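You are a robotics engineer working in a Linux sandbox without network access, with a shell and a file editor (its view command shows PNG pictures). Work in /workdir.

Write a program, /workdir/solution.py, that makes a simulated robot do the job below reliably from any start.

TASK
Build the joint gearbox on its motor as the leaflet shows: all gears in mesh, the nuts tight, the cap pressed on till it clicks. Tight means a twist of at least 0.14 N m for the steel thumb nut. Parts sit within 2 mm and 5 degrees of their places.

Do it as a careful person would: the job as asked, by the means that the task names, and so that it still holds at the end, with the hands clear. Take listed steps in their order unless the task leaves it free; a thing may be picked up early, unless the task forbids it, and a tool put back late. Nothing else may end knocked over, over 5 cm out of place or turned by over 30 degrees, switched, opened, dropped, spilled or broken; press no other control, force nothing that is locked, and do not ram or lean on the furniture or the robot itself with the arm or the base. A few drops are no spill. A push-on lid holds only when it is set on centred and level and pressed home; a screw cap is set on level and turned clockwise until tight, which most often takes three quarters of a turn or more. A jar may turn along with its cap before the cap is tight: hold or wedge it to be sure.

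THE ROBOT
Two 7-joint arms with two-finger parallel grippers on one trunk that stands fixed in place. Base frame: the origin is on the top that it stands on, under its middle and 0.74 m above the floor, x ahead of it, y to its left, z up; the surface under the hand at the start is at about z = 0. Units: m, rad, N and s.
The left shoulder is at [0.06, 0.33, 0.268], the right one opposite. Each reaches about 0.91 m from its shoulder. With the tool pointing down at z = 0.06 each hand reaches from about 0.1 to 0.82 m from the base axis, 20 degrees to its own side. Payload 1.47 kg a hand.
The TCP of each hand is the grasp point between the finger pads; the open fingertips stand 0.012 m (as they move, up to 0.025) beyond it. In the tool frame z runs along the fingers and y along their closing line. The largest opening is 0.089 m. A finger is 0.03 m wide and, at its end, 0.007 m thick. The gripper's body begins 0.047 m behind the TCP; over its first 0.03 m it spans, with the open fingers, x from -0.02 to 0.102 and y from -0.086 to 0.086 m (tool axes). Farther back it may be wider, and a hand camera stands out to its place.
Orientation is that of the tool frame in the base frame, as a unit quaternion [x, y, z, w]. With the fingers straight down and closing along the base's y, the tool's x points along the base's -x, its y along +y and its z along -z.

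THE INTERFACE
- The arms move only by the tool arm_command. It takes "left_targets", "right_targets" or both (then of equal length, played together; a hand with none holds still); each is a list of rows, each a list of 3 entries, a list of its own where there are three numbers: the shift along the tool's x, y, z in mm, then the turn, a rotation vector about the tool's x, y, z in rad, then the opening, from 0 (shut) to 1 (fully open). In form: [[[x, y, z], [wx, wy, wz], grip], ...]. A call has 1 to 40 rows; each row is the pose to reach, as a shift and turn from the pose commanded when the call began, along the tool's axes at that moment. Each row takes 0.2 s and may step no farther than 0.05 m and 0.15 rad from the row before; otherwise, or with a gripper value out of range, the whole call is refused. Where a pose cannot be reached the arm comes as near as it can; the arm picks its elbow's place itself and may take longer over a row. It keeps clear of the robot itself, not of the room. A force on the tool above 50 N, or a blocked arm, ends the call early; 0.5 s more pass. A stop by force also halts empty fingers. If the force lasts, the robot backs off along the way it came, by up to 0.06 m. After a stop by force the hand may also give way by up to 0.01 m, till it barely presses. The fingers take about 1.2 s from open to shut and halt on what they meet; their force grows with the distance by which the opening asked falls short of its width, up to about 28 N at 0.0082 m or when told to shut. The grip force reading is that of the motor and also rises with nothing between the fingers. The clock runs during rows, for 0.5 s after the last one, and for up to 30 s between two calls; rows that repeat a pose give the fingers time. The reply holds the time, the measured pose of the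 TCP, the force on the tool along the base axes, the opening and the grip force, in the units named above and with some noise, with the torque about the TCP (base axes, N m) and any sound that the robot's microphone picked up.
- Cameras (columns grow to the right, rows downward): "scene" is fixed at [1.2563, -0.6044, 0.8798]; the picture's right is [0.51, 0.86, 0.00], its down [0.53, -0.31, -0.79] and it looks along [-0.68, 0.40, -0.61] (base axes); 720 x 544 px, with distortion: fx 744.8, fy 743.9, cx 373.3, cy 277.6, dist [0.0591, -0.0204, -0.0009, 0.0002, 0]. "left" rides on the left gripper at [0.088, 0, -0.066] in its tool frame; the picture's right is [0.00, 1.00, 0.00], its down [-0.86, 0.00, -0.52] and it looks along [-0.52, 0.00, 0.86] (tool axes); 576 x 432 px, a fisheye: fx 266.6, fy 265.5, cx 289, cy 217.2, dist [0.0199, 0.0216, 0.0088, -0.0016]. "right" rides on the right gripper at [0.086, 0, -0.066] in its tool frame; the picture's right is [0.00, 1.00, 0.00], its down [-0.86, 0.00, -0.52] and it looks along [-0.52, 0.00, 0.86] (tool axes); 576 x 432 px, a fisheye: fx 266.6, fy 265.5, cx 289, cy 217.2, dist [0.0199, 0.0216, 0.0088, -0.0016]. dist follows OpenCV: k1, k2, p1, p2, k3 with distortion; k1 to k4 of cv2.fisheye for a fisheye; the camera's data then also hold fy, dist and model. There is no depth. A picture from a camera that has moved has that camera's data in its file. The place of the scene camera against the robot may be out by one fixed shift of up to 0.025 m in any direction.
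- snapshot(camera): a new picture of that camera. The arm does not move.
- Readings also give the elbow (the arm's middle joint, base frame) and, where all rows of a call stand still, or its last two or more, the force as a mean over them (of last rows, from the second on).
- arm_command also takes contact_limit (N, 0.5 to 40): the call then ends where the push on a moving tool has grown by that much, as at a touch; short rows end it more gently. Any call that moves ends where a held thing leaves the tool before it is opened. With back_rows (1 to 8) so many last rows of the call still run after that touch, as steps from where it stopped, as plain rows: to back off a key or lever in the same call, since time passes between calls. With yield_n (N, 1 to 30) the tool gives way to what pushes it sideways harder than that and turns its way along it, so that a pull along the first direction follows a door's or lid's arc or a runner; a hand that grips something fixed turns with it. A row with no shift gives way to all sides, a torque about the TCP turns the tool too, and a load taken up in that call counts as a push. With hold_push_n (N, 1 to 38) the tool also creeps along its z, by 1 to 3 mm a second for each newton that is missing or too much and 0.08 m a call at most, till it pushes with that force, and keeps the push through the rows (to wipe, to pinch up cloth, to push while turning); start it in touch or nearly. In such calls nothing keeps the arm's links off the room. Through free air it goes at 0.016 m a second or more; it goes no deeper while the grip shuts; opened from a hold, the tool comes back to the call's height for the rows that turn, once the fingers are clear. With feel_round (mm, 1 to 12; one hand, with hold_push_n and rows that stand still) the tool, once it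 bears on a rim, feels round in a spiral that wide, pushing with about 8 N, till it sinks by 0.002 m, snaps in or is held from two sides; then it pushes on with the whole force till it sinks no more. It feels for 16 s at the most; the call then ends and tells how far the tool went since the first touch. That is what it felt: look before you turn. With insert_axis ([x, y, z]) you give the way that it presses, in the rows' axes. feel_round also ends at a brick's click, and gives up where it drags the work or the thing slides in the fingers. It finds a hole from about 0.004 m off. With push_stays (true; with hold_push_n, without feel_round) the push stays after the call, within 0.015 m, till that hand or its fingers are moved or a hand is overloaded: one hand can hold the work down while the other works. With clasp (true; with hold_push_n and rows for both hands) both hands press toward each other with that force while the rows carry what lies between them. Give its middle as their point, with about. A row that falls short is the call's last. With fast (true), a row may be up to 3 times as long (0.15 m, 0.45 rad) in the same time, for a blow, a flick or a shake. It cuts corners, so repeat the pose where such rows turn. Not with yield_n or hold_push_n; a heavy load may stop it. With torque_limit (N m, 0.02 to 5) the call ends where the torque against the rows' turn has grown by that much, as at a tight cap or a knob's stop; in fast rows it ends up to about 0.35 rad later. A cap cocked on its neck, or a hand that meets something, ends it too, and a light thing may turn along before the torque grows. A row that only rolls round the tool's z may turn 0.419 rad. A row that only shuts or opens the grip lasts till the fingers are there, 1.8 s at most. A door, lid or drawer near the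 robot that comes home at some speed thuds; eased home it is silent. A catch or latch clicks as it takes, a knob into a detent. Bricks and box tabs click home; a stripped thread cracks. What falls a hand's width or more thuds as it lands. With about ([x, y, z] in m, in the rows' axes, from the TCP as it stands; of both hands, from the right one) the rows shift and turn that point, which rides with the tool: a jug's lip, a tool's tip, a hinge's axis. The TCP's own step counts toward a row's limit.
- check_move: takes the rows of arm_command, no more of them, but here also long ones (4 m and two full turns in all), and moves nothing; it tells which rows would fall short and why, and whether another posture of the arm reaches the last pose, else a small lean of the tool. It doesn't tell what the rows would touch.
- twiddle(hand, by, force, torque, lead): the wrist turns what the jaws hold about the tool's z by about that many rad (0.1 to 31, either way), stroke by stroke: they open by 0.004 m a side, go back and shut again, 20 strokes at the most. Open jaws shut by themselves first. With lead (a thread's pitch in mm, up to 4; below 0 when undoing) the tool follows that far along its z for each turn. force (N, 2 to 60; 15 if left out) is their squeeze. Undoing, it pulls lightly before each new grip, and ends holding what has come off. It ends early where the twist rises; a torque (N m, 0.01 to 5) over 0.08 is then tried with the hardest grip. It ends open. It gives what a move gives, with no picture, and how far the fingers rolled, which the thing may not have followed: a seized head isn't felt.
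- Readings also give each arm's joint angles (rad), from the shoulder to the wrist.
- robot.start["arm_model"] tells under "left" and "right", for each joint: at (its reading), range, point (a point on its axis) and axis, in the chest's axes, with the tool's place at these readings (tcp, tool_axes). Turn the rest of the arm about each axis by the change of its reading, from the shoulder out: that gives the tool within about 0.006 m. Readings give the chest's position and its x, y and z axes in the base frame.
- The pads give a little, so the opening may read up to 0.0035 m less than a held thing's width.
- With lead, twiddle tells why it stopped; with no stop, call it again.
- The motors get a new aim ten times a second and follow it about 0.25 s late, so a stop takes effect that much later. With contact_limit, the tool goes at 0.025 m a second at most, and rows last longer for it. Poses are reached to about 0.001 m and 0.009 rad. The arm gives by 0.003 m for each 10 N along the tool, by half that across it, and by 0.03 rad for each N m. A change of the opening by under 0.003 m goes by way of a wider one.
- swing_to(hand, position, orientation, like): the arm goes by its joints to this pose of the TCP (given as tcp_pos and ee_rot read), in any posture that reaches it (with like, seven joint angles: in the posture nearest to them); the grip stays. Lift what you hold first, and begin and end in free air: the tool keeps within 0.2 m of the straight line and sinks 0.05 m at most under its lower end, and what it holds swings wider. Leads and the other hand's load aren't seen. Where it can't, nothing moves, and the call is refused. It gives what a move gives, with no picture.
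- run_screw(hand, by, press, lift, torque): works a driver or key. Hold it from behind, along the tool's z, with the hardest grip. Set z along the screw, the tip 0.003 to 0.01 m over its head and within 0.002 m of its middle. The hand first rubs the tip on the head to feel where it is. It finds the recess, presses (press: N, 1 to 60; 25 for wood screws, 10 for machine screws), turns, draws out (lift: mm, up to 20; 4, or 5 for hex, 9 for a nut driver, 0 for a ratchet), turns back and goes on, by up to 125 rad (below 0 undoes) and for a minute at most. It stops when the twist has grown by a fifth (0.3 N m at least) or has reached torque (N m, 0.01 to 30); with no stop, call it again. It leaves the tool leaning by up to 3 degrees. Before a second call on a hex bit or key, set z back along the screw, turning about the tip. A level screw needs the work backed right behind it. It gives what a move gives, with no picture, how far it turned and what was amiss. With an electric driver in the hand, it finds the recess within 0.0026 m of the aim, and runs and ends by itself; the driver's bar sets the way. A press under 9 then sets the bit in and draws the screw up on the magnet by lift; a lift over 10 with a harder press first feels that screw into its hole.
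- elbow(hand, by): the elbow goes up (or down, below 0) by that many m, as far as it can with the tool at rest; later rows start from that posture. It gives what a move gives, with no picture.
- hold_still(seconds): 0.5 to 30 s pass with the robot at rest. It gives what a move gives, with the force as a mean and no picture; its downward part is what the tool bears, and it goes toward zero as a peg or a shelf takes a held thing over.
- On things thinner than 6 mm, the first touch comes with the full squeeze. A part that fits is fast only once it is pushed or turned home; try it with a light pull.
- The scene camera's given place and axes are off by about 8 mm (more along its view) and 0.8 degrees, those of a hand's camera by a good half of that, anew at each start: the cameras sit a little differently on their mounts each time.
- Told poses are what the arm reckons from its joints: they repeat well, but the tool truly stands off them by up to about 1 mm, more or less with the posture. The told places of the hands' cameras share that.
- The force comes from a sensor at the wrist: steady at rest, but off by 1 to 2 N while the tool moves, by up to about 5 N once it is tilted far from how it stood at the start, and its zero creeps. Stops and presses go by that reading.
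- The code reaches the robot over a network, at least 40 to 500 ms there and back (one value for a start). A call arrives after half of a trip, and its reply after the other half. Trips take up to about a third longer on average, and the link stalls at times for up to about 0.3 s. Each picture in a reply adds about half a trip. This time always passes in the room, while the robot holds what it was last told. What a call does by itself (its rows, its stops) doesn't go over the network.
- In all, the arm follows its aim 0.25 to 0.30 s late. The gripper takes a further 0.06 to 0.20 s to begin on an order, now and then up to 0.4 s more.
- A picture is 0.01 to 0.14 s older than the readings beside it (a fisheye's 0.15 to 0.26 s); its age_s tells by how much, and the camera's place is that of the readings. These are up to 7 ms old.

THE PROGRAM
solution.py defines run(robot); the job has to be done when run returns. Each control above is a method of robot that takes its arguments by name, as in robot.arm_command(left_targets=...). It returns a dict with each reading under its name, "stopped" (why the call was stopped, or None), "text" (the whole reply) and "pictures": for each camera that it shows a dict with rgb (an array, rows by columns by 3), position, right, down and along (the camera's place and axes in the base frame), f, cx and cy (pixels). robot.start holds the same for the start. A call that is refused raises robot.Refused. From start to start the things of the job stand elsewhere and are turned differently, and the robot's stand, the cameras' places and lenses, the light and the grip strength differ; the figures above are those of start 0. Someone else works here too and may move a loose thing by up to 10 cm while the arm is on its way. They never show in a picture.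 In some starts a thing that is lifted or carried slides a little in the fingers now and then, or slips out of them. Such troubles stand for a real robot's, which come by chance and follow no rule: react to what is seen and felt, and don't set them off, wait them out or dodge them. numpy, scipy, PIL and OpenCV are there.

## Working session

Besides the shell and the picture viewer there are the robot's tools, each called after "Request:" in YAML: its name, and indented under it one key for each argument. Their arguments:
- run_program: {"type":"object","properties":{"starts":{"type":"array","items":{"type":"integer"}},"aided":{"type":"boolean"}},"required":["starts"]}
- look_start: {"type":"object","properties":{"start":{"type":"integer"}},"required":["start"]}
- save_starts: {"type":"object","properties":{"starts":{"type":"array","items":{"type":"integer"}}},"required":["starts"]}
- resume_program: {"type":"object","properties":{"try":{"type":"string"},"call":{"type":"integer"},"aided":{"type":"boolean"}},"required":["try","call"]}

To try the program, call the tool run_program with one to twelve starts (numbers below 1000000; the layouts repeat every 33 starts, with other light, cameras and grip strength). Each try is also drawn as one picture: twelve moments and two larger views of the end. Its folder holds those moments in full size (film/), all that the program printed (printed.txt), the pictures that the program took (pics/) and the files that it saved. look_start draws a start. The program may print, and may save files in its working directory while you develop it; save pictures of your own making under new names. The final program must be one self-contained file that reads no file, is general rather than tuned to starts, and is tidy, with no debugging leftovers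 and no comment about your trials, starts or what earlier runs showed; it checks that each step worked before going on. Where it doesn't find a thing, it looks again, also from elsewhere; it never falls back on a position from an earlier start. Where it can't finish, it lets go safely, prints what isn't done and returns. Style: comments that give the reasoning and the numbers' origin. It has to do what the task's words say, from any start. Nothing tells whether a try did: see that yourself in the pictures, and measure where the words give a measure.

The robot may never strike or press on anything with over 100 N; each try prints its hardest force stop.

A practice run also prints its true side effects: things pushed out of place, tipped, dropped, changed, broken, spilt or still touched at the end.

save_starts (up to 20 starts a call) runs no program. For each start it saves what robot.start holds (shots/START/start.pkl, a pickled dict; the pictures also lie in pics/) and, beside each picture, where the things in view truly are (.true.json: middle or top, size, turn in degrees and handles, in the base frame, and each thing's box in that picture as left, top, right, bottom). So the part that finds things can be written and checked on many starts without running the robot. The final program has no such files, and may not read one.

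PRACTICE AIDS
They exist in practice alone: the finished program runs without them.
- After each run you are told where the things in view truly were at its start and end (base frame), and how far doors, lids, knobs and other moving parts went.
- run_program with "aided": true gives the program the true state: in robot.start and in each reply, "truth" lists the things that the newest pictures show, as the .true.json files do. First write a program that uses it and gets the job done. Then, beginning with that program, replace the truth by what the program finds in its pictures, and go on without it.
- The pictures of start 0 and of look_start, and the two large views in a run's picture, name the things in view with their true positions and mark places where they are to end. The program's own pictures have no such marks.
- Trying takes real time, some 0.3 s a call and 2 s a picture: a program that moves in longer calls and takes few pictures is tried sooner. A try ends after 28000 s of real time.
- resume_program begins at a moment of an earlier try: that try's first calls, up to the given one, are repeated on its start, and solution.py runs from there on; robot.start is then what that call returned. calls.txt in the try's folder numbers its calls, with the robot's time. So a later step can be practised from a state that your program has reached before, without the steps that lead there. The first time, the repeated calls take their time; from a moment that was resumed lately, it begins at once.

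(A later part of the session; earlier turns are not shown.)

```bash
cd /workdir; cat src/50_vision.py
```

```text
# ========================================= Matching outlines =========================================
# An outline is an array of edge points in the thing's own axes. A row holds x, y, the outward normal,
# the direction in which its wall faces, and the wall's lower and upper height: a wall that faces
# the camera shows its lower edge against the background, any other its upper edge.
# A pose is (x, y, z, turn about z, tilt about x, tilt about y).

def circle(radius, low, high, count=48, hole=False, middle=(0, 0)):
    spokes = heading(np.arange(count) * 2 * np.pi / count)[:, :2]
    normals = -spokes if hole else spokes
    return np.c_[middle + radius * spokes, normals, normals, np.tile([low, high], (count, 1))]


def edge(a, b, low, high, count):
    """A straight edge with the thing on its left."""
    normal = unit(np.array([b[1] - a[1], a[0] - b[0]], float))
    return np.c_[np.linspace(a, b, count), np.tile([*normal, *normal, low, high], (count, 1))]


def around(piece, count):
    """The piece repeated evenly round the z axis."""
    turns = turn(np.outer(np.arange(count) * 2 * np.pi / count, UP))[:, :2, :2]
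    return np.vstack([np.c_[(piece[:, :6].reshape(-1, 2) @ t.T).reshape(-1, 6), piece[:, 6:]] for t in turns])


def tooth(base, base_width, tip, tip_width, low, high):
    """Both flanks and the tip of a tooth along the x axis, between two radii (all in mm)."""
    way = np.sign(tip - base)
    corners = np.array([(base, -way * base_width / 2), (tip, -way * tip_width / 2),
                        (tip, way * tip_width / 2), (base, way * base_width / 2)]) * MM
    piece = np.vstack([edge(*corners[:2], low * MM, high * MM, 3), edge(*corners[2:], low * MM, high * MM, 3)])
    piece[:, 4:6] = way, 0
    return piece


def outlines():
    """For each kind, pairs of (map, outline). Colour is coarse in the pictures, so teeth and holes
    are also matched by brightness: top faces catch more light than walls. A nut's wall is left
    out, as it mirrors what is round it."""
    ring_teeth = around(tooth(54.5, 5.2, 51.5, 2.6, 0, 16), 84).reshape(42, 2, -1, 8)[:, 1].reshape(-1, 8)
    carrier_arm = np.vstack([edge(*np.multiply(ends, MM), 0, CARRIER.height, count) for ends, count in (
        (((14, -10), (39, -10)), 8), (((44.5, -4), (44.5, 4)), 4), (((39, 10), (14, 10)), 8))]
        + [circle(3.65 * MM, 1 * MM, CARRIER.height, 8, True, (STUD_CIRCLE, 0))])

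    def gear(kind, flanks, bore):
        return [(kind, around(tooth(*flanks, 0, 12), kind.repeats)), ("bright", around(tooth(*flanks, 12, 12), kind.repeats)),
                ("bright", circle(bore * MM, kind.height, kind.height, 40, hole=True))]

    return {RING: [(RING, circle(60.8 * MM, 0, RING.height, 126)), (RING, ring_teeth)],
            PLANET: gear(PLANET, (17.0, 3.8, 19.6, 2.5), 5.2), SUN: gear(SUN, (13.3, 3.4, 16.0, 2.4), 4.2),
            CARRIER: [(CARRIER, around(carrier_arm, 3))],
            NUT: [(NUT, circle(10.2 * MM, NUT.height, NUT.height, 32)),
                  ("bright", circle(3.1 * MM, NUT.height, NUT.height, 32, hole=True))],
            CAP: [("dark", circle(8.7 * MM, 0, CAP.height - 0.5 * MM))]}


OUTLINES = outlines()
SHIFTS, SPIN, TILTS = np.eye(6)[:3], np.eye(6)[3], np.eye(6)[4:]      # directions in which to vary a pose


def placed(view, outline, poses):
    """The outline's points and normals in the base frame, for each pose."""
    axes = turn(np.c_[poses[:, 4:], np.zeros(len(poses))]) @ turn(np.outer(poses[:, 3], UP))
    points, normals, facing = (outline[:, i:i + 2] @ axes[:, :, :2].transpose(0, 2, 1) for i in (0, 2, 4))
    points = points + poses[:, None, :3]
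    heights = np.where(((view.place - points) * facing).sum(-1) > 0, outline[:, 6], outline[:, 7])
    return points + heights[..., None] * axes[:, None, :, 2], normals


def contrast(view, key, outline, poses, reach):
    """How much higher the map is just inside than just outside each point, from -1 to 1."""
    points, normals = placed(view, outline, poses)
    inside, outside_ = view.sample(view.maps[key], np.array([points - reach * normals, points + reach * normals]))
    return np.tanh(2 * (inside - outside_)) if key in ("bright", "dark") else inside - outside_


def search(score, pose, moves, counts):
    """The best pose on a grid of so many moves each way, then on ever finer small grids.
    `score` takes poses and the grid's relative fineness."""
    moves = np.array(moves)
    wide = np.array(list(itertools.product(*[range(-count, count + 1) for count in counts])))
    poses = pose + wide @ moves
    pose = poses[np.argmax(np.concatenate([score(some, 1.0) for some in np.array_split(poses, 1 + len(poses) // 2000)]))]
    near = np.array(list(itertools.product((0, -1, 1), repeat=len(moves)))) @ moves
    for fineness in 0.5 ** np.arange(1, 6):
        for _ in range(6):
            best = np.argmax(score(pose + fineness * near, fineness))
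            pose = pose + fineness * near[best]
            if best == 0:
                break
    return pose


def match(views, pieces, pose, moves, counts, coarse, fine):
    """Fits an outline to the views. Contrast is taken `coarse` apart at first and `fine` at last.
    Returns the pose, the mean contrast of the points in view, and their share of all points."""
    def contrasts(poses, reach):
        return np.hstack([contrast(view, key, outline, poses, reach) for view in views for key, outline in pieces])

    def score(poses, fineness):
        reach = max(fine, coarse * fineness)        # two reaches give a peak in place of a plateau
        return np.nansum(contrasts(poses, reach), 1) + np.nansum(contrasts(poses, reach / 2), 1)

    pose = search(score, np.array(pose, float), moves, counts)
    values = contrasts(pose[None], 1.5 * fine)
    seen = np.isfinite(values)
    return pose, np.nansum(values) / max(seen.sum(), 1), seen.mean()


# ========================================== Finding things ==========================================

PLATE_OUTLINE = around(edge((PLATE_HALF, -0.055), (PLATE_HALF, 0.055), 0, PLATE_TOP, 14), 4)
CELL = 2.5 * MM         # of the grid on which parts are spotted; about a pixel from half a metre
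CORES = {RING: (0.051, 0.061), CARRIER: (0, 0.03), SUN: (0, 0.014), CAP: (0, 0.008), PLANET: (0, 0.019), NUT: (0, 0.009)}
MOTOR_PIECES = [("thing", PLATE_OUTLINE), ("thing", circle(RIM_OUTER, RIM_TOP, RIM_TOP))]
MOTOR_EDGES = np.vstack([piece for _, piece in MOTOR_PIECES])[:, [0, 1, 2, 3, 4, 5, 7, 7]]      # the upper ones show best


def leaflet_outline():
    """The leaflet's lower edge and sides; it leans along x from the middle of its lower edge."""
    half = LEAFLET_WIDTH / 2
    sides = [edge((LEAFLET_RUN, half), (0.01, half), 0, 0, 24), edge((0.01, -half), (LEAFLET_RUN, -half), 0, 0, 24)]
    for side in sides:
        side[:, 6:] = side[:, :1] * LEAFLET_HEIGHT / LEAFLET_RUN
    return np.vstack([edge((0, half), (0, -half), 0, 0, 40)] + sides)


def find_motor(views):
    """The place where all views show something of the motor's size with bare table round it."""
    spokes = heading(np.arange(12) * np.pi / 6)
    body = np.vstack([r * spokes + UP * z for r, z in ((0.02, RIM_TOP), (0.05, RIM_TOP), (0.055, PLATE_TOP))])
    places = np.array(list(itertools.product(np.arange(0.1, 0.85, 0.01), np.arange(-0.6, 0.6, 0.01), [0.0])))
    score = 0
    for view in views:
        inside = view.sample(view.maps[NUT], places[:, None] + body)
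        beside = view.sample(view.maps["thing"], places[:, None] + 0.125 * np.vstack([spokes, spokes @ turn(UP * 0.26)]))
        score = score + 2 * np.nan_to_num(inside - 0.8).mean(1) + np.nan_to_num(0.5 - beside).mean(1)
    return places[np.argmax(score)]


def fit_motor(views, middle):
    """The motor's rough pose. Each camera is off in its own way, so each view is fitted by itself."""
    fits = [match([view], MOTOR_PIECES, [*middle, 0, 0, 0], [*SHIFTS[:2] * 0.008, SPIN * np.pi / 16],
                  (5, 5, 4), 0.016, 0.004) for view in views]
    poses = np.array([pose for pose, _, _ in fits])
    weights = np.array([max(quality * share, 0) for _, quality, share in fits])
    square = np.angle(weights ** 4 @ np.exp(4j * poses[:, 3])) / 4
    return Motor(np.average(poses[:, :3], 0, weights ** 4 + 1e-9), square), weights.max()


def fit_leaflet(views, motor):
    """The leaflet stands within half a metre of the motor and roughly faces it."""
    pieces = [("thing", leaflet_outline())]
    fits = []
    for angle in motor.square + np.arange(4) * np.pi / 2:
        moves = [np.r_[heading(angle + a), 0, 0, 0] * 0.02 for a in (0, np.pi / 2)] + [SPIN * 0.1]
        pose, quality, share = match(views, pieces, [*motor.middle + 0.19 * heading(angle), angle, 0, 0],
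                                     moves, (5, 9, 4), 0.035, 0.006)
        fits.append((quality * share, angle, pose))
    quality, angle, pose = max(fits, key=lambda fit: fit[0])
    return (pose[:3], heading(pose[3])), heading(angle), quality


def edge_marks(view, outline, pose):
    """The outline's points that stand against bare table, and the pixels of the edges within 4 px of
    them. The colour maps would widen the thing. Green less the thing's own share of red is zero all
    over it, lit or shaded, and grows in proportion to the table's share of a pixel."""
    (points,), (normals,) = placed(view, outline, pose[None])
    across = normals * np.linalg.norm(points - view.place, axis=1, keepdims=True) / view.focal[0]
    steps = np.linspace(-4, 4, 33)
    lines = points[:, None] + steps[:, None] * across[:, None]
    thing = view.sample(view.maps["thing"], lines)
    good = (thing[:, 0] > 0.6) & (thing[:, -1] < 0.4)
    red, green = view.sample(view.rgb[..., :2].astype(np.float32) + 1, lines[good]).T
    table = green - red * green[:10].sum(0) / red[:10].sum(0)
    weights = np.maximum(ndimage.gaussian_filter1d(table, 3, axis=0, order=1), 1e-3) ** 4
    offsets = steps @ weights / weights.sum(0)
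    return outline[good], view.pixels(points[good] + offsets[:, None] * across[good])


def track_motor(view, motor):
    """The motor's pose in one near view, good to about 1 mm, and how well it fits."""
    def misses(x):
        (points,), (normals,) = placed(view, rows, np.r_[x[:2], 0, x[2], 0, 0][None])
        return ((view.on_level(pixels, points[:, 2:]) - points) * normals).sum(1) / MM

    pose, quality, _ = match([view], MOTOR_PIECES, [*motor.middle, motor.square, 0, 0],
                             [*SHIFTS[:2] * 0.003, SPIN * 0.04], (3, 3, 2), 0.006, 0.002)
    rows, pixels = edge_marks(view, MOTOR_EDGES, pose)
    if len(rows) < 20:
        return motor, 0.0
    x = least_squares(misses, pose[[0, 1, 3]], loss="soft_l1", f_scale=0.2, x_scale=0.003).x
    return Motor(at_height(x, 0), x[2], motor.stud + x[2] - motor.square), quality


def calibrate(views, told, motor):
    """The camera mount and the motor's pose with which one hand's views of the motor agree best,
    and the median miss in pixels."""
    def misses(x):
        pose, result = np.r_[x[6:8], 0, x[8], 0, 0], []
        for view, (rows, pixels) in zip(views, marks):
            view.mount(x[:6])
            (points,), (normals,) = placed(view, rows, pose[None])
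            miss = ((view.on_level(pixels, points[:, 2:]) - points) * normals).sum(1)
            result.append(miss / np.linalg.norm(points - view.place, axis=1) * view.focal[0])
        # What no view shows is settled by how far a mount is said to be off along and about each axis.
        return np.concatenate(result + [(x[:6] - told) / np.repeat([0.0025, 0.0045], 3)])

    x = np.r_[told, motor.middle[:2], motor.square]
    poses = [match([view], MOTOR_PIECES, [*motor.middle, motor.square, 0, 0],
                   [*SHIFTS[:2] * 0.004, SPIN * 0.04], (4, 4, 2), 0.008, 0.002)[0] for view in views]
    for _ in range(3):
        marks = [edge_marks(view, MOTOR_EDGES, pose) for view, pose in zip(views, poses)]
        x = least_squares(misses, x, loss="soft_l1", f_scale=0.3, x_scale=0.003).x
        poses = [np.r_[x[6:8], 0, x[8], 0, 0]] * len(views)
    return x[:6], Motor(poses[0][:3], x[8]), np.median(np.abs(misses(x)))


def find_stud(views, motor):
    """One stud lies square to the foot. On the smooth tray the studs show as strong edges."""
    def edges(angle):
        studs = motor.middle + STUD_CIRCLE * heading(angle + THIRD * np.arange(3))
        skins = THREAD_RADIUS * heading(np.arange(8) * np.pi / 4) + UP * np.linspace(0.065, 0.09, 6)[:, None, None]
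        return sum(np.nansum(view.sample(image, studs[:, None, None] + skins)) for view, image in zip(views, images))

    images = [ndimage.gaussian_gradient_magnitude(np.log(view.rgb.mean(-1, dtype=np.float32) + 8), 1) for view in views]
    return max(motor.square + np.arange(4) * np.pi / 2, key=edges)


def band(inner, outer):
    """A kernel that averages between two radii on the spotting grid."""
    cells = np.arange(-int(outer / CELL), int(outer / CELL) + 1) * CELL
    radii = np.hypot(*np.meshgrid(cells, cells))
    kernel = ((radii >= inner) & (radii <= outer)).astype(np.float32)
    return kernel / kernel.sum()


def spot(view, room):
    """Brings the room's list of loose parts up to date with a view.

    Each colour map is laid flat on the table, where a part is a patch of its own size with bare
    table round it. What the view does not show counts a little against a part."""
    cells = [np.arange(0.015 - size / 2, size / 2 - 0.015, CELL) for size in (BENCH_DEPTH, BENCH_WIDTH)]
    table = room.motor.middle + np.dstack(np.meshgrid(*cells, 0.0)) @ turn(UP * bearing(room.wall[0])).T
    blocked = np.any([view.cover(corners) for corners in room.solids()], 0)
    steep = apart(table, view.place) < 1.6 * view.place[2]      # flatter rays smear a part too far
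    anything = np.maximum(view.maps["thing"], view.maps[CAP] ** 3)
    for kind, core in CORES.items():
        foot = BLOCK.height * (kind is CARRIER)
        layers = np.where(blocked[..., None], np.float32("nan"), np.dstack([view.maps[kind], anything]))
        flat = view.sample(layers, table + UP * (foot + kind.height / 2))
        unseen = ~steep | np.isnan(flat[..., 0])
        flat[unseen] = 0.3
        filled = cv2.filter2D(flat, -1, band(*core)) * (1.4 if kind is CARRIER else 1)     # gaps between arms
        beside = cv2.filter2D(flat[..., 1], -1, band(kind.radius + 0.009, kind.radius + 0.018))
        score = cv2.GaussianBlur(filled[..., 0] - 1.5 * beside, (0, 0), 1)
        if kind in (NUT, CAP):      # or it might be a bit of something larger
            score -= 3 * cv2.filter2D(unseen.astype(np.float32), -1, band(0, kind.radius + 0.006))
        room.parts = [part for part in room.parts if part.kind is not kind
                      or filled[..., 1].flat[apart(table, part.place).argmin()] > 0.2]
        while score.max() > 0.45:
            place = table.reshape(-1, 3)[score.argmax()] + UP * foot
            part = Part(kind, place, trust=score.max() + 10 * kind.radius - np.linalg.norm(place - view.place) / 2)
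            if kind is CARRIER:     # how it is turned decides from where it can be grasped
                part = measure(view, part, 0.009)[0]
            rivals = [other for other in room.parts if overlap(part, other)]
            if all(part.trust > other.trust - 0.05 * (other.kind is kind) for other in rivals):
                room.parts = [other for other in room.parts if other not in rivals] + [part]
            score[apart(table, place) < 1.8 * kind.radius + 0.005] = 0


def overlap(a, b):
    """Whether two sightings can't both be true. Something may lie inside the ring, though, and the
    carrier on its block."""
    inside = (a.kind is RING) != (b.kind is RING) and apart(a.middle, b.middle) < 0.04
    stacked = {a.kind, b.kind} == {CARRIER, BLOCK}
    return not (inside or stacked) and apart(a.middle, b.middle) < 0.85 * (a.kind.radius + b.kind.radius)


def measure(view, part, slack):
    """Fits a part that stands upright to the view, within `slack` of where it is thought to be.
    Returns the part and how well it fits, from 0 to 1."""
    kind, fits = part.kind, []
    ray = (part.place - view.place) / (part.place - view.place)[2]
    for foot in (BLOCK.height, 0.0) if kind is CARRIER else (0.0,):
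        pose = np.r_[part.place + ray * (foot - part.place[2]), part.angle, 0, 0]
        step = 0.003 if kind in (RING, CARRIER) else 0.001
        moves, counts = [*SHIFTS[:2] * step], [int(np.ceil(slack / step))] * 2
        if kind in (RING, PLANET, SUN):     # first as a plain drum, since teeth have many near misses
            drum = circle(kind.radius, 0, RING.height) if kind is RING else circle(kind.radius - 0.002, 0, TEETH)
            pose = match([view], [(kind, drum)], pose, moves, counts, 0.006, 0.004)[0]
            step, moves, counts = 0.0007, [*SHIFTS[:2] * 0.0007], [3, 3]
        if kind.repeats:
            moves, counts = moves + [SPIN * kind.period / 12], counts + [6]
        pose, quality, share = match([view], OUTLINES[kind], pose, moves, counts, 2 * step, 0.0008)
        fits.append((Part(kind, pose[:3], pose[3], trust=part.trust), quality * min(1, 2 * share)))
    return max(fits, key=lambda fit: fit[1])


def refit(view, part, way, slack):
    """Fits a part in the fingers, which may lie up to `slack` off along `way` and be turned a little.
    Returns it and how well it fits."""
    kind = part.kind
    moves, counts = [np.r_[way * 0.001, 0, 0, 0]], [int(slack / 0.001)]
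    if kind in (PLANET, SUN):
        moves, counts = moves + [SPIN * kind.period / 16], counts + [5]
    pose, quality, _ = match([view], OUTLINES[kind], part.pose, moves, counts, 0.0016, 0.0008)
    return Part.posed(kind, pose), quality


def locate(view, ring, pivot):
    """Fits the ring, which may have slid down, turned, and tipped about the pads at `pivot`."""
    tips = [np.r_[np.cross(axis, ring.place - pivot), 0, axis[:2]] * 0.035 for axis in np.eye(3)[:2]]
    moves = [SHIFTS[2] * 0.002, *tips, *SHIFTS[:2] * 0.001, SPIN * 0.01]
    pose, quality, _ = match([view], OUTLINES[RING], ring.pose, moves, (5, 3, 3, 0, 0, 0), 0.003, 0.0008)
    return Part.posed(RING, pose), quality


def inspect(views, kind, seat):
    """Fits a part that is on its stud or in the tray, at its seat or up to 42 mm above it, as high
    as it could hang. Its bore is filled now, and left out. Returns it and how well it fits."""
    pieces = OUTLINES[kind][:-1] if kind in (PLANET, SUN, NUT) else OUTLINES[kind]
    moves, counts = [SHIFTS[2] * 0.001], [22]
    if kind.repeats:
        count = 30 if kind is CARRIER else 6
        moves, counts = moves + [SPIN * kind.period / (2 * count)], counts + [count]
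    pose = match(views, pieces, np.r_[seat + UP * 0.02, 0, 0, 0], moves, counts, 0.002, 0.0008)[0]
    moves = [*SHIFTS[:2] * 0.0005] + moves[len(views) == 1:]        # one view can't tell near from high
    if kind is RING and len(views) > 1:
        moves += [*TILTS * 0.02]
    pose, quality, _ = match(views, pieces, pose, moves, [1] * len(moves), 0.0015, 0.0008)
    return Part.posed(kind, pose), quality
```

```bash
cd /workdir; cat src/60_job.py
```

```text
# ============================================== The job ==============================================

HOVER = 0.075               # over a grasp: the whole part shows, at about 0.7 mm a pixel
LIFT = 0.05                 # of a carried part: over all others, yet no long way to fall
OVER_MOTOR = 0.122          # the height of a carried part's foot before it is lowered
LEANS = (0.0, -0.35, -0.7, -1.0)    # for what lies out of upright reach; below 0 the camera is on top
NUT_TORQUE = 0.2            # the task asks for 0.14 at least


Grasp = namedtuple("Grasp", "reach lean width opening")


def grasps(part, lean):
    """Places and axes of the tool from which the fingers close on the part, and how wide it is there."""
    kind, width = part.kind, part.kind.width
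    if kind is RING:            # across its wall, with the inner pad on two teeth
        spokes = np.repeat(np.arange(0, 42, 2) * kind.period, 2)
        yaws, spots = spokes + np.resize([0.5, -0.5], 42) * np.pi, 0.055 * heading(spokes)
    elif kind is CARRIER:       # leaning fingers would not centre in its fork; they take an arm
        spokes, width = np.repeat(np.arange(3) * THIRD, 2), 0.02 if lean else width
        yaws = spokes + np.resize([0, np.pi], 6) + (0 if lean else np.pi / 2)
        spots = (0.031 if lean else CARRIER_ARM - width / 2) * heading(spokes)
    else:                       # a planet off the pads' middle, so that the fingers fit inside the ring
        yaws = np.arange(24) * np.pi / 12
        spots = heading(yaws) * (0.006 if kind is PLANET and not lean else 0)
    # Leaning fingers hold near their lower corner.
    axes, corner, tip = pointing_down(yaws, lean), FINGER_HALF_WIDTH * np.sign(lean), tip_length(width)
    places = spots - axes @ [corner * 2 / 3, 0, tip]
    places[:, 2] = kind.tips - (axes @ [corner, 0, tip])[:, 2]
    places, axes = part.place + places @ part.axes.T, part.axes @ axes
    lowest = places[:, 2] + axes[:, 2, 2] * tip - np.abs(axes[:, 2, :2]) @ [FINGER_HALF_WIDTH, width / 2 + 0.012]
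    places[:, 2] += np.maximum(0.001 - lowest, 0)
    return places, axes, width


def is_seated(part):
    """Whether no side of a part stands high. What could hold one up is 4.1 mm high at the least."""
    return part.place[2] + np.linalg.norm(part.tilt) * part.kind.radius < part.kind.home + 0.0028


def best_of(reaches):
    return min((reach for reach in reaches if reach), key=lambda reach: reach.cost, default=None)


class Job:
    def __init__(self, robot):
        self.robot, self.room = robot, Room()
        self.hands = [Hand(robot, side, self.room) for side in SIDES]
        self.hands[0].other, self.hands[1].other = self.hands[::-1]
        self.built = []         # (kind, its stud or None) of what is on the motor
        self.ring_angle = 0.0
        self.lifted_at = None   # where the last part was picked up
        self.misses = []        # parts that turned out not to be there, or could not be grasped

    # ---- Getting to know the place ----

    def size_up(self):
        """Finds the motor and the leaflet roughly, without moving."""
        views = [hand.look() for hand in self.hands]
        views.insert(0, self.hands[0].view(self.robot.snapshot(camera="scene")["pictures"]["scene"], own=False))
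        motor, quality = fit_motor(views, find_motor(views))
        if quality < 0.35 or not self.set_room(views, motor, doubt=0.02):
            raise Trouble("the motor and the leaflet were not found")

    def set_room(self, views, motor, doubt):
        """The bench ends at a wall behind the leaflet."""
        leaflet, toward, quality = fit_leaflet(views, motor)
        if quality > 0.12:
            self.room.motor, self.room.leaflet, self.room.doubt = motor, leaflet, doubt
            self.room.wall = (toward, motor.middle @ toward + BENCH_DEPTH / 2)
        return quality > 0.12

    def look_from(self, hands, place, yaw):
        """A view from about that pose; nearer to the arm or turned a little if it has to be."""
        shifts, turns = (a.ravel() for a in np.meshgrid([0, 0.04, 0.08], [0, 0.35, -0.35]))
        reach = best_of(hand.reach(place + np.outer(shifts, unit(at_height(hand.arm.shoulder - place, 0))),
                                   pointing_down(yaw + turns), extra=30 * shifts + np.abs(turns)) for hand in hands)
        if reach:
            with suppress(NoWay):
                reach.hand.travel(reach.posture)
                return reach.hand.look()
        return None

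    def learn(self, hand):
        """Calibrates a hand's camera on the bare motor. Turning over one spot shows where the tool's
        axis is in the picture; two heights give its direction. The high views also show the parts."""
        hand.grip(FULL_OPENING)
        first = bearing(self.room.motor.middle - hand.arm.shoulder) + np.pi
        rounds = []
        for height, way in ((0.15, 1), (0.28, -1)):
            views = [self.look_from([hand], self.room.motor.middle + UP * height, first + way * step * THIRD)
                     for step in (-1, 0, 1)]
            rounds.append([view for view in views if view])
            if len(rounds[0]) < 2:
                raise Trouble(f"the {hand.side} hand can't get over the motor")
            mount, motor, miss = calibrate(sum(rounds, []), hand.told_mount, self.room.motor)
            note("calibrated", hand.side, (mount - hand.told_mount) / MM, motor.middle / MM, np.degrees(motor.square), miss)
            if miss > 0.8:
                raise Trouble(f"the {hand.side} camera's views of the motor don't agree")
            hand.mount = mount
        motor.stud = find_stud(rounds[0], motor) if hand.other.motor is None else hand.other.motor.stud
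        motor.stud += wrap(motor.square - motor.stud, np.pi / 2)
        hand.motor = motor
        self.set_room(sum(rounds, []), motor, doubt=0.004)
        for view in rounds[1]:
            spot(view, self.room)

    def get_ready(self):
        """The arm with less room goes second, so that the other has made way."""
        self.size_up()
        for hand in self.hands:
            hand.motor = None
        for hand in sorted(self.hands, key=lambda hand: -hand.slack(hand.q).min()):
            self.learn(hand)

    def candidates(self, kind):
        """What has been sighted of a kind, the likeliest first."""
        def worth(part):
            misses = sum(miss.kind is kind and apart(miss.place, part.place) < 0.02 for miss in self.misses)
            return part.trust - 10 * kind.radius - 0.4 * misses

        return sorted((part for part in self.room.parts if part.kind is kind and worth(part) > 0), key=worth)[::-1]

    def search(self, kind):
        """Looks over the bench from one place after another, till a part of that kind shows."""
        for radius, count, twist in ((0.0, 3, 1.0), (0.22, 8, 0.0), (0.30, 8, np.pi)):
            for angle in np.arange(count) * 2 * np.pi / count:
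                if self.candidates(kind):
                    return self.candidates(kind)[0]
                view = self.look_from(self.hands, self.room.motor.middle + radius * heading(angle) + UP * 0.25, angle + twist)
                if view:
                    spot(view, self.room)
        raise Lost(f"no {kind.name} was found")

    # ---- Picking up ----

    def plan_grasp(self, part, hands):
        """The best way to grasp a part: upright and with 7 mm of play a side, if there is room for that."""
        for lean, play in itertools.product(LEANS, (0.007, 0.003)):
            places, axes, width = grasps(part, lean)
            reach = best_of(hand.reach(places, axes, HOVER, part, opening=width + 2 * play) for hand in hands)
            if reach:
                return Grasp(reach, lean, width, width + 2 * play)
        return None

    def approach(self, kind):
        """Brings a hand over a part and measures it from there. Things get moved, so only that look counts."""
        for _ in range(8):
            part = self.search(kind)
            grasp = self.plan_grasp(part, self.hands)
            if grasp is None:
                note("no grasp", kind.name, part.place / MM)
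                self.misses.append(part)
                continue
            hand = grasp.reach.hand
            try:
                hand.travel(grasp.reach.posture)
            except NoWay:
                self.misses.append(part)
                continue
            hand.grip(grasp.opening)
            view = hand.look()
            spot(view, self.room)
            near = [seen for seen in self.room.parts if seen.kind is kind and apart(seen.place, part.place) < 0.025]
            if not near:
                note("gone", kind.name, part.place / MM)
                continue
            part, quality = measure(view, near[0], 0.009)
            note("measured", hand.side, kind.name, part.place / MM, np.degrees(part.angle), quality, "lean", grasp.lean)
            if quality < 0.33:
                self.misses.append(part)
                continue
            self.room.parts[self.room.parts.index(near[0])] = part
            if kind is CARRIER and part.place[2] > 0 and not any(other.kind is BLOCK for other in self.room.parts):
                self.room.parts.append(Part(BLOCK, at_height(part.place, 0), trust=np.inf))
            places, axes, _ = grasps(part, grasp.lean)
            close = (apart(places, hand.place) < 0.03) & (np.abs(wrap(yaw_of(axes) - yaw_of(hand.axes))) < 0.3)
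            reach = close.any() and hand.reach(places[close], axes[close], HOVER, part, opening=grasp.opening)
            if reach and hand.can_go(reach.place, reach.axes):
                return part, grasp._replace(reach=reach)
        raise Trouble(f"no {kind.name} could be measured")

    def close_on(self, part, grasp):
        """Lowers the open fingers round a part, closes them and looks how it sits between them."""
        reach, kind = grasp.reach, part.kind
        hand = reach.hand
        hand.go(reach.place + UP * (HOVER - 0.02), reach.axes)
        if hand.lower(reach.place, reach.axes, 0.03, limit=6) > 0.002:
            raise Trouble(f"the fingers met something beside the {kind.name}")
        hand.grip(0.0)
        note("grip", kind.name, hand.width / MM, (hand.place - reach.place) / MM)
        if abs(hand.width - grasp.width) > 0.0025:
            raise Trouble(f"what the fingers closed on was not as wide as a {kind.name}")
        # Closing has pushed the part to the middle between the pads.
        closing = hand.axes[:, 1]
        part = replace(part, place=part.place + closing * ((hand.place - reach.place) @ closing))
        seen, quality = refit(hand.look(), part, unit(np.cross(closing, UP)), 0.012)
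        note("gripped", (seen.place - part.place) @ hand.axes / MM, np.degrees(seen.angle - part.angle), quality)
        if quality < 0.15 or apart(seen.place, part.place) > 0.004:
            raise Trouble(f"the {kind.name} is not in the middle of the fingers")
        hand.hold(seen if kind not in (RING, CARRIER) else part)

    @staticmethod
    def check_hold(hand, view):
        """Sees whether the held part has slid down in the fingers, and returns where it is now."""
        part = hand.holding()
        pads = hand.place + hand.axes[:, 2] * (tip_length(hand.width) - 0.004)
        seen, quality = locate(view, part, pads) if part.kind is RING else refit(view, part, UP, 0.012)
        note("hold", (seen.place - part.place) @ hand.axes / MM, "spin", np.degrees(seen.angle - part.angle), "tilt", np.degrees(seen.tilt), quality)
        if quality < 0.15:
            raise Trouble(f"the {part.kind.name} has shifted in the fingers")
        hand.hold(seen)
        return seen

    def check_motor(self, hand, view):
        """The motor stands loose, so sideways pushes can shift it."""
        motor, quality = track_motor(view, hand.motor)
        shift, spin = motor.middle - hand.motor.middle, motor.square - hand.motor.square
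        note("motor", shift / MM, np.degrees(spin), quality)
        if quality > 0.3 and (np.linalg.norm(shift) > 0.0018 or abs(spin) > 0.035):
            spin *= abs(spin) > 0.02        # less than that is the fit's own error
            for each in self.hands:
                each.motor = Motor(each.motor.middle + shift, each.motor.square + spin, each.motor.stud + spin)
            self.room.motor, self.ring_angle = hand.motor, self.ring_angle + spin

    def fetch(self, kind):
        """Picks up a part of that kind with upright fingers, and returns the hand."""
        for _ in range(3):
            part, grasp = self.approach(kind)
            hand = grasp.reach.hand
            self.close_on(part, grasp)
            self.room.parts.remove(part)
            self.lifted_at = part.place
            hand.go(grasp.reach.place + UP * LIFT, step=0.012)
            if not grasp.lean:
                return hand
            self.put_down(hand)
        raise Trouble(f"the {kind.name} could not be brought into upright reach")

    def put_down(self, hand):
        """Sets the held part upright on a free spot where this hand can take it with upright fingers."""
        held, room = hand.held, self.room
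        grid = np.array(list(itertools.product(np.arange(-0.3, 0.31, 0.03), repeat=2)))
        spots = room.motor.middle + np.c_[grid, np.zeros(len(grid))] @ turn(UP * room.motor.square).T
        free = np.minimum(room.distance(spots + UP * 0.01), room.part_distance(spots)) - held.kind.radius
        worth = np.minimum(free, 0.06) * 10 - np.abs(apart(spots, hand.arm.shoulder) - 0.45) - apart(spots, hand.place) / 2
        spots = spots[np.argsort(-worth)[:6]]
        axes = np.tile(turn(np.outer(np.arange(8) * np.pi / 4, UP)) @ held.axes.T, (len(spots), 1, 1))
        reach = hand.reach(np.repeat(spots, 8, 0) - axes @ held.place, axes, LIFT, extra=np.arange(len(axes)) // 8 * 0.1)
        if reach is None:
            raise Trouble(f"there is no free spot for the {held.kind.name}")
        hand.travel(reach.posture)
        hand.lower(reach.place - UP * 0.001, reach.axes, 0.025, limit=4)
        part = hand.holding()
        room.parts.append(Part(held.kind, at_height(part.place, 0), part.angle, trust=2 + 10 * held.kind.radius))
        self.let_go(hand, HOVER)

    @staticmethod
    def let_go(hand, rise):
        """Opens just enough to be free, as room is short on the motor, and rises."""
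        hand.held = None
        hand.grip(hand.width + 0.005)
        hand.go(hand.aim[0] + UP * rise, step=0.012)

    # ---- Building ----

    def finger_room(self, motor, places, axes, opening):
        """For each tool pose on the motor, the least distance from the fingers to what stands there."""
        soles = np.array([(x, side * (opening / 2 + out), tip_length(opening) - back)
                          for x in np.linspace(-1, 1, 7) * FINGER_HALF_WIDTH for side in (-1, 1)
                          for out, back in ((0, 0), (FINGER_THICKNESS, 0), (0.013, 0.012), (0.023, 0.031))])
        points = places[:, None] + soles @ axes.transpose(0, 2, 1)
        drums = [(None, SHAFT_RADIUS, SHAFT_TOP)]
        drums += [(stud, *size) for stud in range(3) for size in ((PIN_RADIUS, SHOULDER), (THREAD_RADIUS, STUD_TOP))]
        drums += [(stud, kind.width / 2, kind.home + kind.height) for kind, stud in self.built if stud is not None]
        gaps = [outside(apart(points, motor.seat(stud, 0)) - radius, points[..., 2] - top) for stud, radius, top in drums]
        if self.built:
            gaps.append(outside(RING_BORE - apart(points, motor.middle), points[..., 2] - RING.home - RING.height))
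        return np.min(gaps, (0, 2))

    def reach_in(self, hand, places, axes, rise, opening):
        """The best of several tool poses on the motor; 3 mm round the fingers is room enough."""
        room = self.finger_room(hand.motor, places, axes, opening)
        extra = np.where(room < -0.0015, np.inf, 600 * np.maximum(0.003 - room, 0))
        reach = hand.reach(places, axes, rise, self.room.motor, extra)
        if reach is None:
            raise Trouble(f"there is no room for the {hand.side} hand on the motor")
        note("fit room", room[reach.index] / MM)
        return reach

    def home_angles(self, kind, motor, stud):
        """The angles at which a part may go in. Teeth that meet have rolled equal arcs, so the
        ring's turn from a gap facing the stud sets the turn of that planet and of the sun."""
        spoke = motor.stud + (stud or 0) * THIRD
        rolled = wrap(self.ring_angle - spoke, RING.period) * RING.repeats
        first = spoke + {PLANET: rolled / PLANET.repeats, SUN: -rolled / SUN.repeats}.get(kind, 0)
        count = kind.repeats if kind in (PLANET, SUN, CARRIER) else 24
        return first + np.arange(count) * 2 * np.pi / count

    def plan_fit(self, hand):
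        """The best way to bring the held part home, and the stud that it goes on."""
        held, kind = hand.held, hand.held.kind
        studs = [stud for stud in range(3) if (kind, stud) not in self.built] if COUNTS[kind] > 1 else [None]
        options = [(stud, angle) for stud in studs for angle in self.home_angles(kind, hand.motor, stud)]
        axes = turn(np.outer([angle for _, angle in options], UP)) @ held.axes.T
        places = np.array([hand.motor.seat(stud, kind.home) for stud, _ in options]) - axes @ held.place
        reach = self.reach_in(hand, places, axes, OVER_MOTOR - kind.home, kind.width + 0.005)
        return reach, options[reach.index][0]

    def bring_near(self, hand, reach):
        """Stays low as far as the motor's side, if there is such a way."""
        part, middle = hand.holding(), self.room.motor.middle
        side = middle + unit(at_height(part.place - middle, 0)) * (RIM_OUTER + part.kind.radius + 0.035)
        place = side + UP * LIFT - reach.axes @ hand.held.place
        (posture,), (good,) = hand.arm.solve(place[None], reach.axes[None], reach.posture[None])
        if good and apart(part.place, middle) > apart(side, middle) and hand.slack(posture).min() > 0:
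            with suppress(NoWay):
                hand.travel(posture)

    def carry(self, hand):
        """Takes the held part over its place, and allows for how it has shifted on the way."""
        reach, _ = self.plan_fit(hand)
        self.bring_near(hand, reach)
        for _ in range(3):
            hand.travel(reach.posture)
            view = hand.look()
            self.check_motor(hand, view)
            if np.linalg.norm(self.check_hold(hand, view).tilt) > 0.12:
                raise Trouble(f"the {hand.held.kind.name} hangs askew in the fingers")
            reach, stud = self.plan_fit(hand)
            if np.abs(reach.posture - hand.q).max() < 0.35:
                return reach, stud
        raise Trouble(f"the {hand.held.kind.name} keeps shifting in the fingers")

    def lay_in(self, hand, reach):
        """Lowers the ring into the tray. The rim is only 4.1 mm high, and the ring may have slid as far
        in the fingers, so it is the camera that tells whether it is down."""
        hand.lower(reach.place - UP * 0.0005, reach.axes, RIM_TOP - RING.home + 0.012, limit=8)
        for _ in range(3):
            ring = self.check_hold(hand, hand.look())
            note("high", (ring.place[2] - RING.home) / MM, np.degrees(ring.tilt), (hand.place - reach.place) / MM)
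            if is_seated(ring):
                break
            if np.linalg.norm(ring.tilt) > 0.02:    # one side is in the tray; that way lies the room for the other
                hand.move(hand.aim[0] + unit(at_height(ring.axes[:, 2], 0)) * 0.0015, step=0.001, contact_limit=8)
            else:
                hand.move(rest=1, hold_push_n=3, feel_round=4)
            hand.move(hand.aim[0] - UP * max(hand.holding().place[2] - RING.home + 0.001, 0), step=0.002, contact_limit=8)
        return True

    @staticmethod
    def slide_on(hand, reach):
        """Lowers a planet, the sun or the carrier over its posts. Where it bears on a post, the hand feels
        round for the bore; where teeth bear on teeth, it turns the gear to and fro. That is 10 mm or more
        above the seat, so a stop below is the seat itself, met early by a part that has slid in the fingers."""
        kind = hand.held.kind
        hand.lower(reach.place - UP * 0.0005, reach.axes, SHAFT_TOP - kind.home + 0.012, limit=8)
        for attempt in range(6):
            high = hand.place[2] - reach.place[2]
            note("high", high / MM, (hand.place - reach.place) / MM)
            if high < (0.008 if attempt or kind is CARRIER else 0.002):
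                return True
            if high < RING.height + 0.003 and kind is not CARRIER:
                hand.wiggle(kind.period / 2)
            else:
                hand.move(rest=1, hold_push_n=3, feel_round=4)
            hand.move(at_height(hand.aim[0], reach.place[2] - 0.0005), step=0.002, contact_limit=8)
        raise Trouble(f"the {kind.name} stays {high / MM:.0f} mm above its seat")

    def screw_on(self, hand, reach):
        """Sets a nut on its stud, turns it down and tells whether it came tight. Its thread, of pitch
        1 mm, begins 5.5 mm above its seat; the stud's top is 11 mm above it."""
        hand.lower(reach.place + UP * 0.005, reach.axes, 0.016, limit=3)
        hand.move(rest=3, hold_push_n=4)
        for _ in range(3):
            nut = self.check_hold(hand, hand.look())
            note("nut high", (nut.place[2] - NUT.home) / MM, (hand.place - reach.place) / MM)
            if nut.place[2] < NUT.home + 0.008:
                break
            hand.move(rest=1, hold_push_n=4, feel_round=3)
        else:
            raise Trouble("the nut did not find its stud")
        hand.held = None
        hand.grip(hand.width + 0.005)
        axis, rolled = hand.place, 0
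        while rolled < 70:      # twice the thread's 5.5 turns
            # The tool follows the lead only roughly, so the fingertips are set by the head's lower edge anew.
            foot = NUT.home + max(0.0055 - rolled / (2 * np.pi) * MM, 0)
            hand.move(at_height(hand.aim[0], foot + 0.005 + tip_length(NUT.width)), step=0.005)
            reply = hand.twiddle(by=11, lead=1.0, torque=NUT_TORQUE)
            rolled += max(reply.get("fingers rolled", 0), 5)
            note("twiddle", (hand.place - axis)[:2] / MM, (hand.place[2] - tip_length(NUT.width) - foot) / MM, (reply["stopped"] or "")[:60], reply.get("fingers rolled"), rolled)
            if "torque asked" in (reply["stopped"] or ""):
                return True
        return False

    def press_on(self, hand, reach):
        """Pushes the cap onto the shaft and tells whether it clicked. That takes about 17 N, in its last
        millimetre; if it slides in the fingers before that, the shut fingertips press on its top."""
        hand.sounds = ""
        high = hand.lower(reach.place, reach.axes, SHAFT_TOP - CAP.home + 0.012, limit=5)
        note("cap high", high / MM)
        for _ in range(2):
            if high > 0.006:        # on the shaft's top, 12 mm above its seat
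                hand.move(rest=1, hold_push_n=3, feel_round=4)
            hand.move(at_height(hand.aim[0], reach.place[2] - 0.008), step=0.001, contact_limit=24)
            high = hand.place[2] - reach.place[2]
            note("cap", (hand.place - reach.place) / MM, hand.sounds)
            if "snap" in hand.sounds:
                return True
            hand.move(hand.aim[0] + UP * 0.003)
        if high > 0.006:
            raise Trouble("the cap did not find the shaft")
        self.let_go(hand, 0.035)
        hand.grip(0.0)
        top = hand.motor.seat(None, CAP.home + CAP.height + tip_length(0))
        hand.lower(top - UP * 0.008, hand.aim[1], 0.02, limit=35)
        return "snap" in hand.sounds

    def check_seat(self, hand, kind, stud):
        """Looks at a part that has been let go; from three sides if it may be tilted or seems to stand high."""
        seat, views = hand.motor.seat(stud, kind.home), [hand.look()]
        part, quality = inspect(views, kind, seat)
        note("inspect", kind.name, (part.place - seat) / MM, np.degrees(part.angle), np.degrees(part.tilt), quality)
        if kind is RING or not is_seated(part):
            yaws = yaw_of(hand.axes) + THIRD * np.array([1, 2])
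            views += filter(None, [self.look_from([hand], hand.motor.seat(None, 0.16), yaw) for yaw in yaws])
            part, quality = inspect(views, kind, seat)
            note("inspect", len(views), kind.name, (part.place - seat) / MM, np.degrees(part.angle), np.degrees(part.tilt), quality)
        if kind in (RING, PLANET):      # the ring lies loose, and a planet may have turned it
            ring = part if kind is RING else inspect(views, RING, hand.motor.seat(None, RING.home))[0]
            note("ring", np.degrees(ring.angle))
            self.ring_angle = ring.angle
        return part

    def take_back(self, hand, part):
        """Takes hold of a part on the motor and lifts it off; a nut is undone."""
        places, axes, width = grasps(part, 0.0)
        reach = self.reach_in(hand, places, axes, HOVER, width + 0.006)
        hand.travel(reach.posture)
        hand.grip(width + 0.006)
        self.close_on(part, Grasp(reach, 0.0, width, width + 0.006))
        if part.kind is NUT:
            held, hand.held = hand.held, None
            for _ in range(4):
                reply = hand.twiddle(by=-11, lead=-1.0)
                note("undo", reply["stopped"], hand.width / MM)
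                if reply["stopped"]:
                    break
            hand.grip(0.0)
            hand.held = held
        self.lifted_at = part.place
        hand.go(hand.aim[0] + UP * (OVER_MOTOR - part.place[2]), step=0.012)

    def install(self, kind):
        hand = self.fetch(kind)
        fit = {RING: self.lay_in, NUT: self.screw_on, CAP: self.press_on}.get(kind, self.slide_on)
        for _ in range(4):
            reach, stud = self.carry(hand)
            felt = fit(hand, reach)
            self.let_go(hand, 0.16 - hand.place[2])
            # A black cap among the nuts shows too poorly; its click says more.
            if felt and kind is CAP:
                return self.built.append((kind, stud))
            part = self.check_seat(hand, kind, stud)
            if felt and is_seated(part):
                return self.built.append((kind, stud))
            note("TAKE BACK", felt)
            self.take_back(hand, part)
        raise Trouble(f"the {kind.name} does not go home")

    def recover(self, trouble):
        """Gets the hands empty and clear of things, and looks for what has been dropped."""
        for hand in self.hands:
            if not hand.held and hand.jaws == 0:
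                hand.grip(hand.width + 0.008)
            if hand.place[2] < 0.15:
                hand.move(at_height(hand.place, 0.16), step=0.012)
            if hand.held:
                self.put_down(hand)
        if isinstance(trouble, Slip):
            middle = (self.lifted_at + trouble.part.place) / 2
            for yaw in bearing(self.room.motor.middle - middle) + np.array([0, 2, -2]):
                view = self.look_from(self.hands, at_height(middle, 0.25), yaw)
                if view:
                    spot(view, self.room)

    def persist(self, step, tries, trouble=None):
        """Does a step, and after a mishap tidies up and does it again."""
        for _ in range(tries):
            try:
                if trouble:
                    self.recover(trouble)
                return step()
            except Lost:
                raise
            except Trouble as new:
                print(f"Trying again: {new}")
                note("TROUBLE", new)
                trouble = new
        raise trouble

    def stand_clear(self):
        """Leaves both hands empty, open and well above the work."""
        for hand in self.hands:
            if hand.place[2] < 0.24:
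                hand.move(at_height(hand.place, 0.25))
            hand.grip(FULL_OPENING)


def run(robot):
    job = Job(robot)
    steps = [kind for kind, count in COUNTS.items() for _ in range(count)]
    try:
        job.persist(job.get_ready, 3)
        for kind in steps:
            job.persist(lambda: job.install(kind), 7)
        print("The gearbox is built.")
    except Trouble as trouble:
        print(f"Stopped, as {trouble}. Not fitted: {', '.join(kind.name for kind in steps[len(job.built):])}.")
    try:
        job.persist(job.stand_clear, 3, Trouble())
    except Trouble as trouble:
        print(f"The hands are not clear, as {trouble}.")
```

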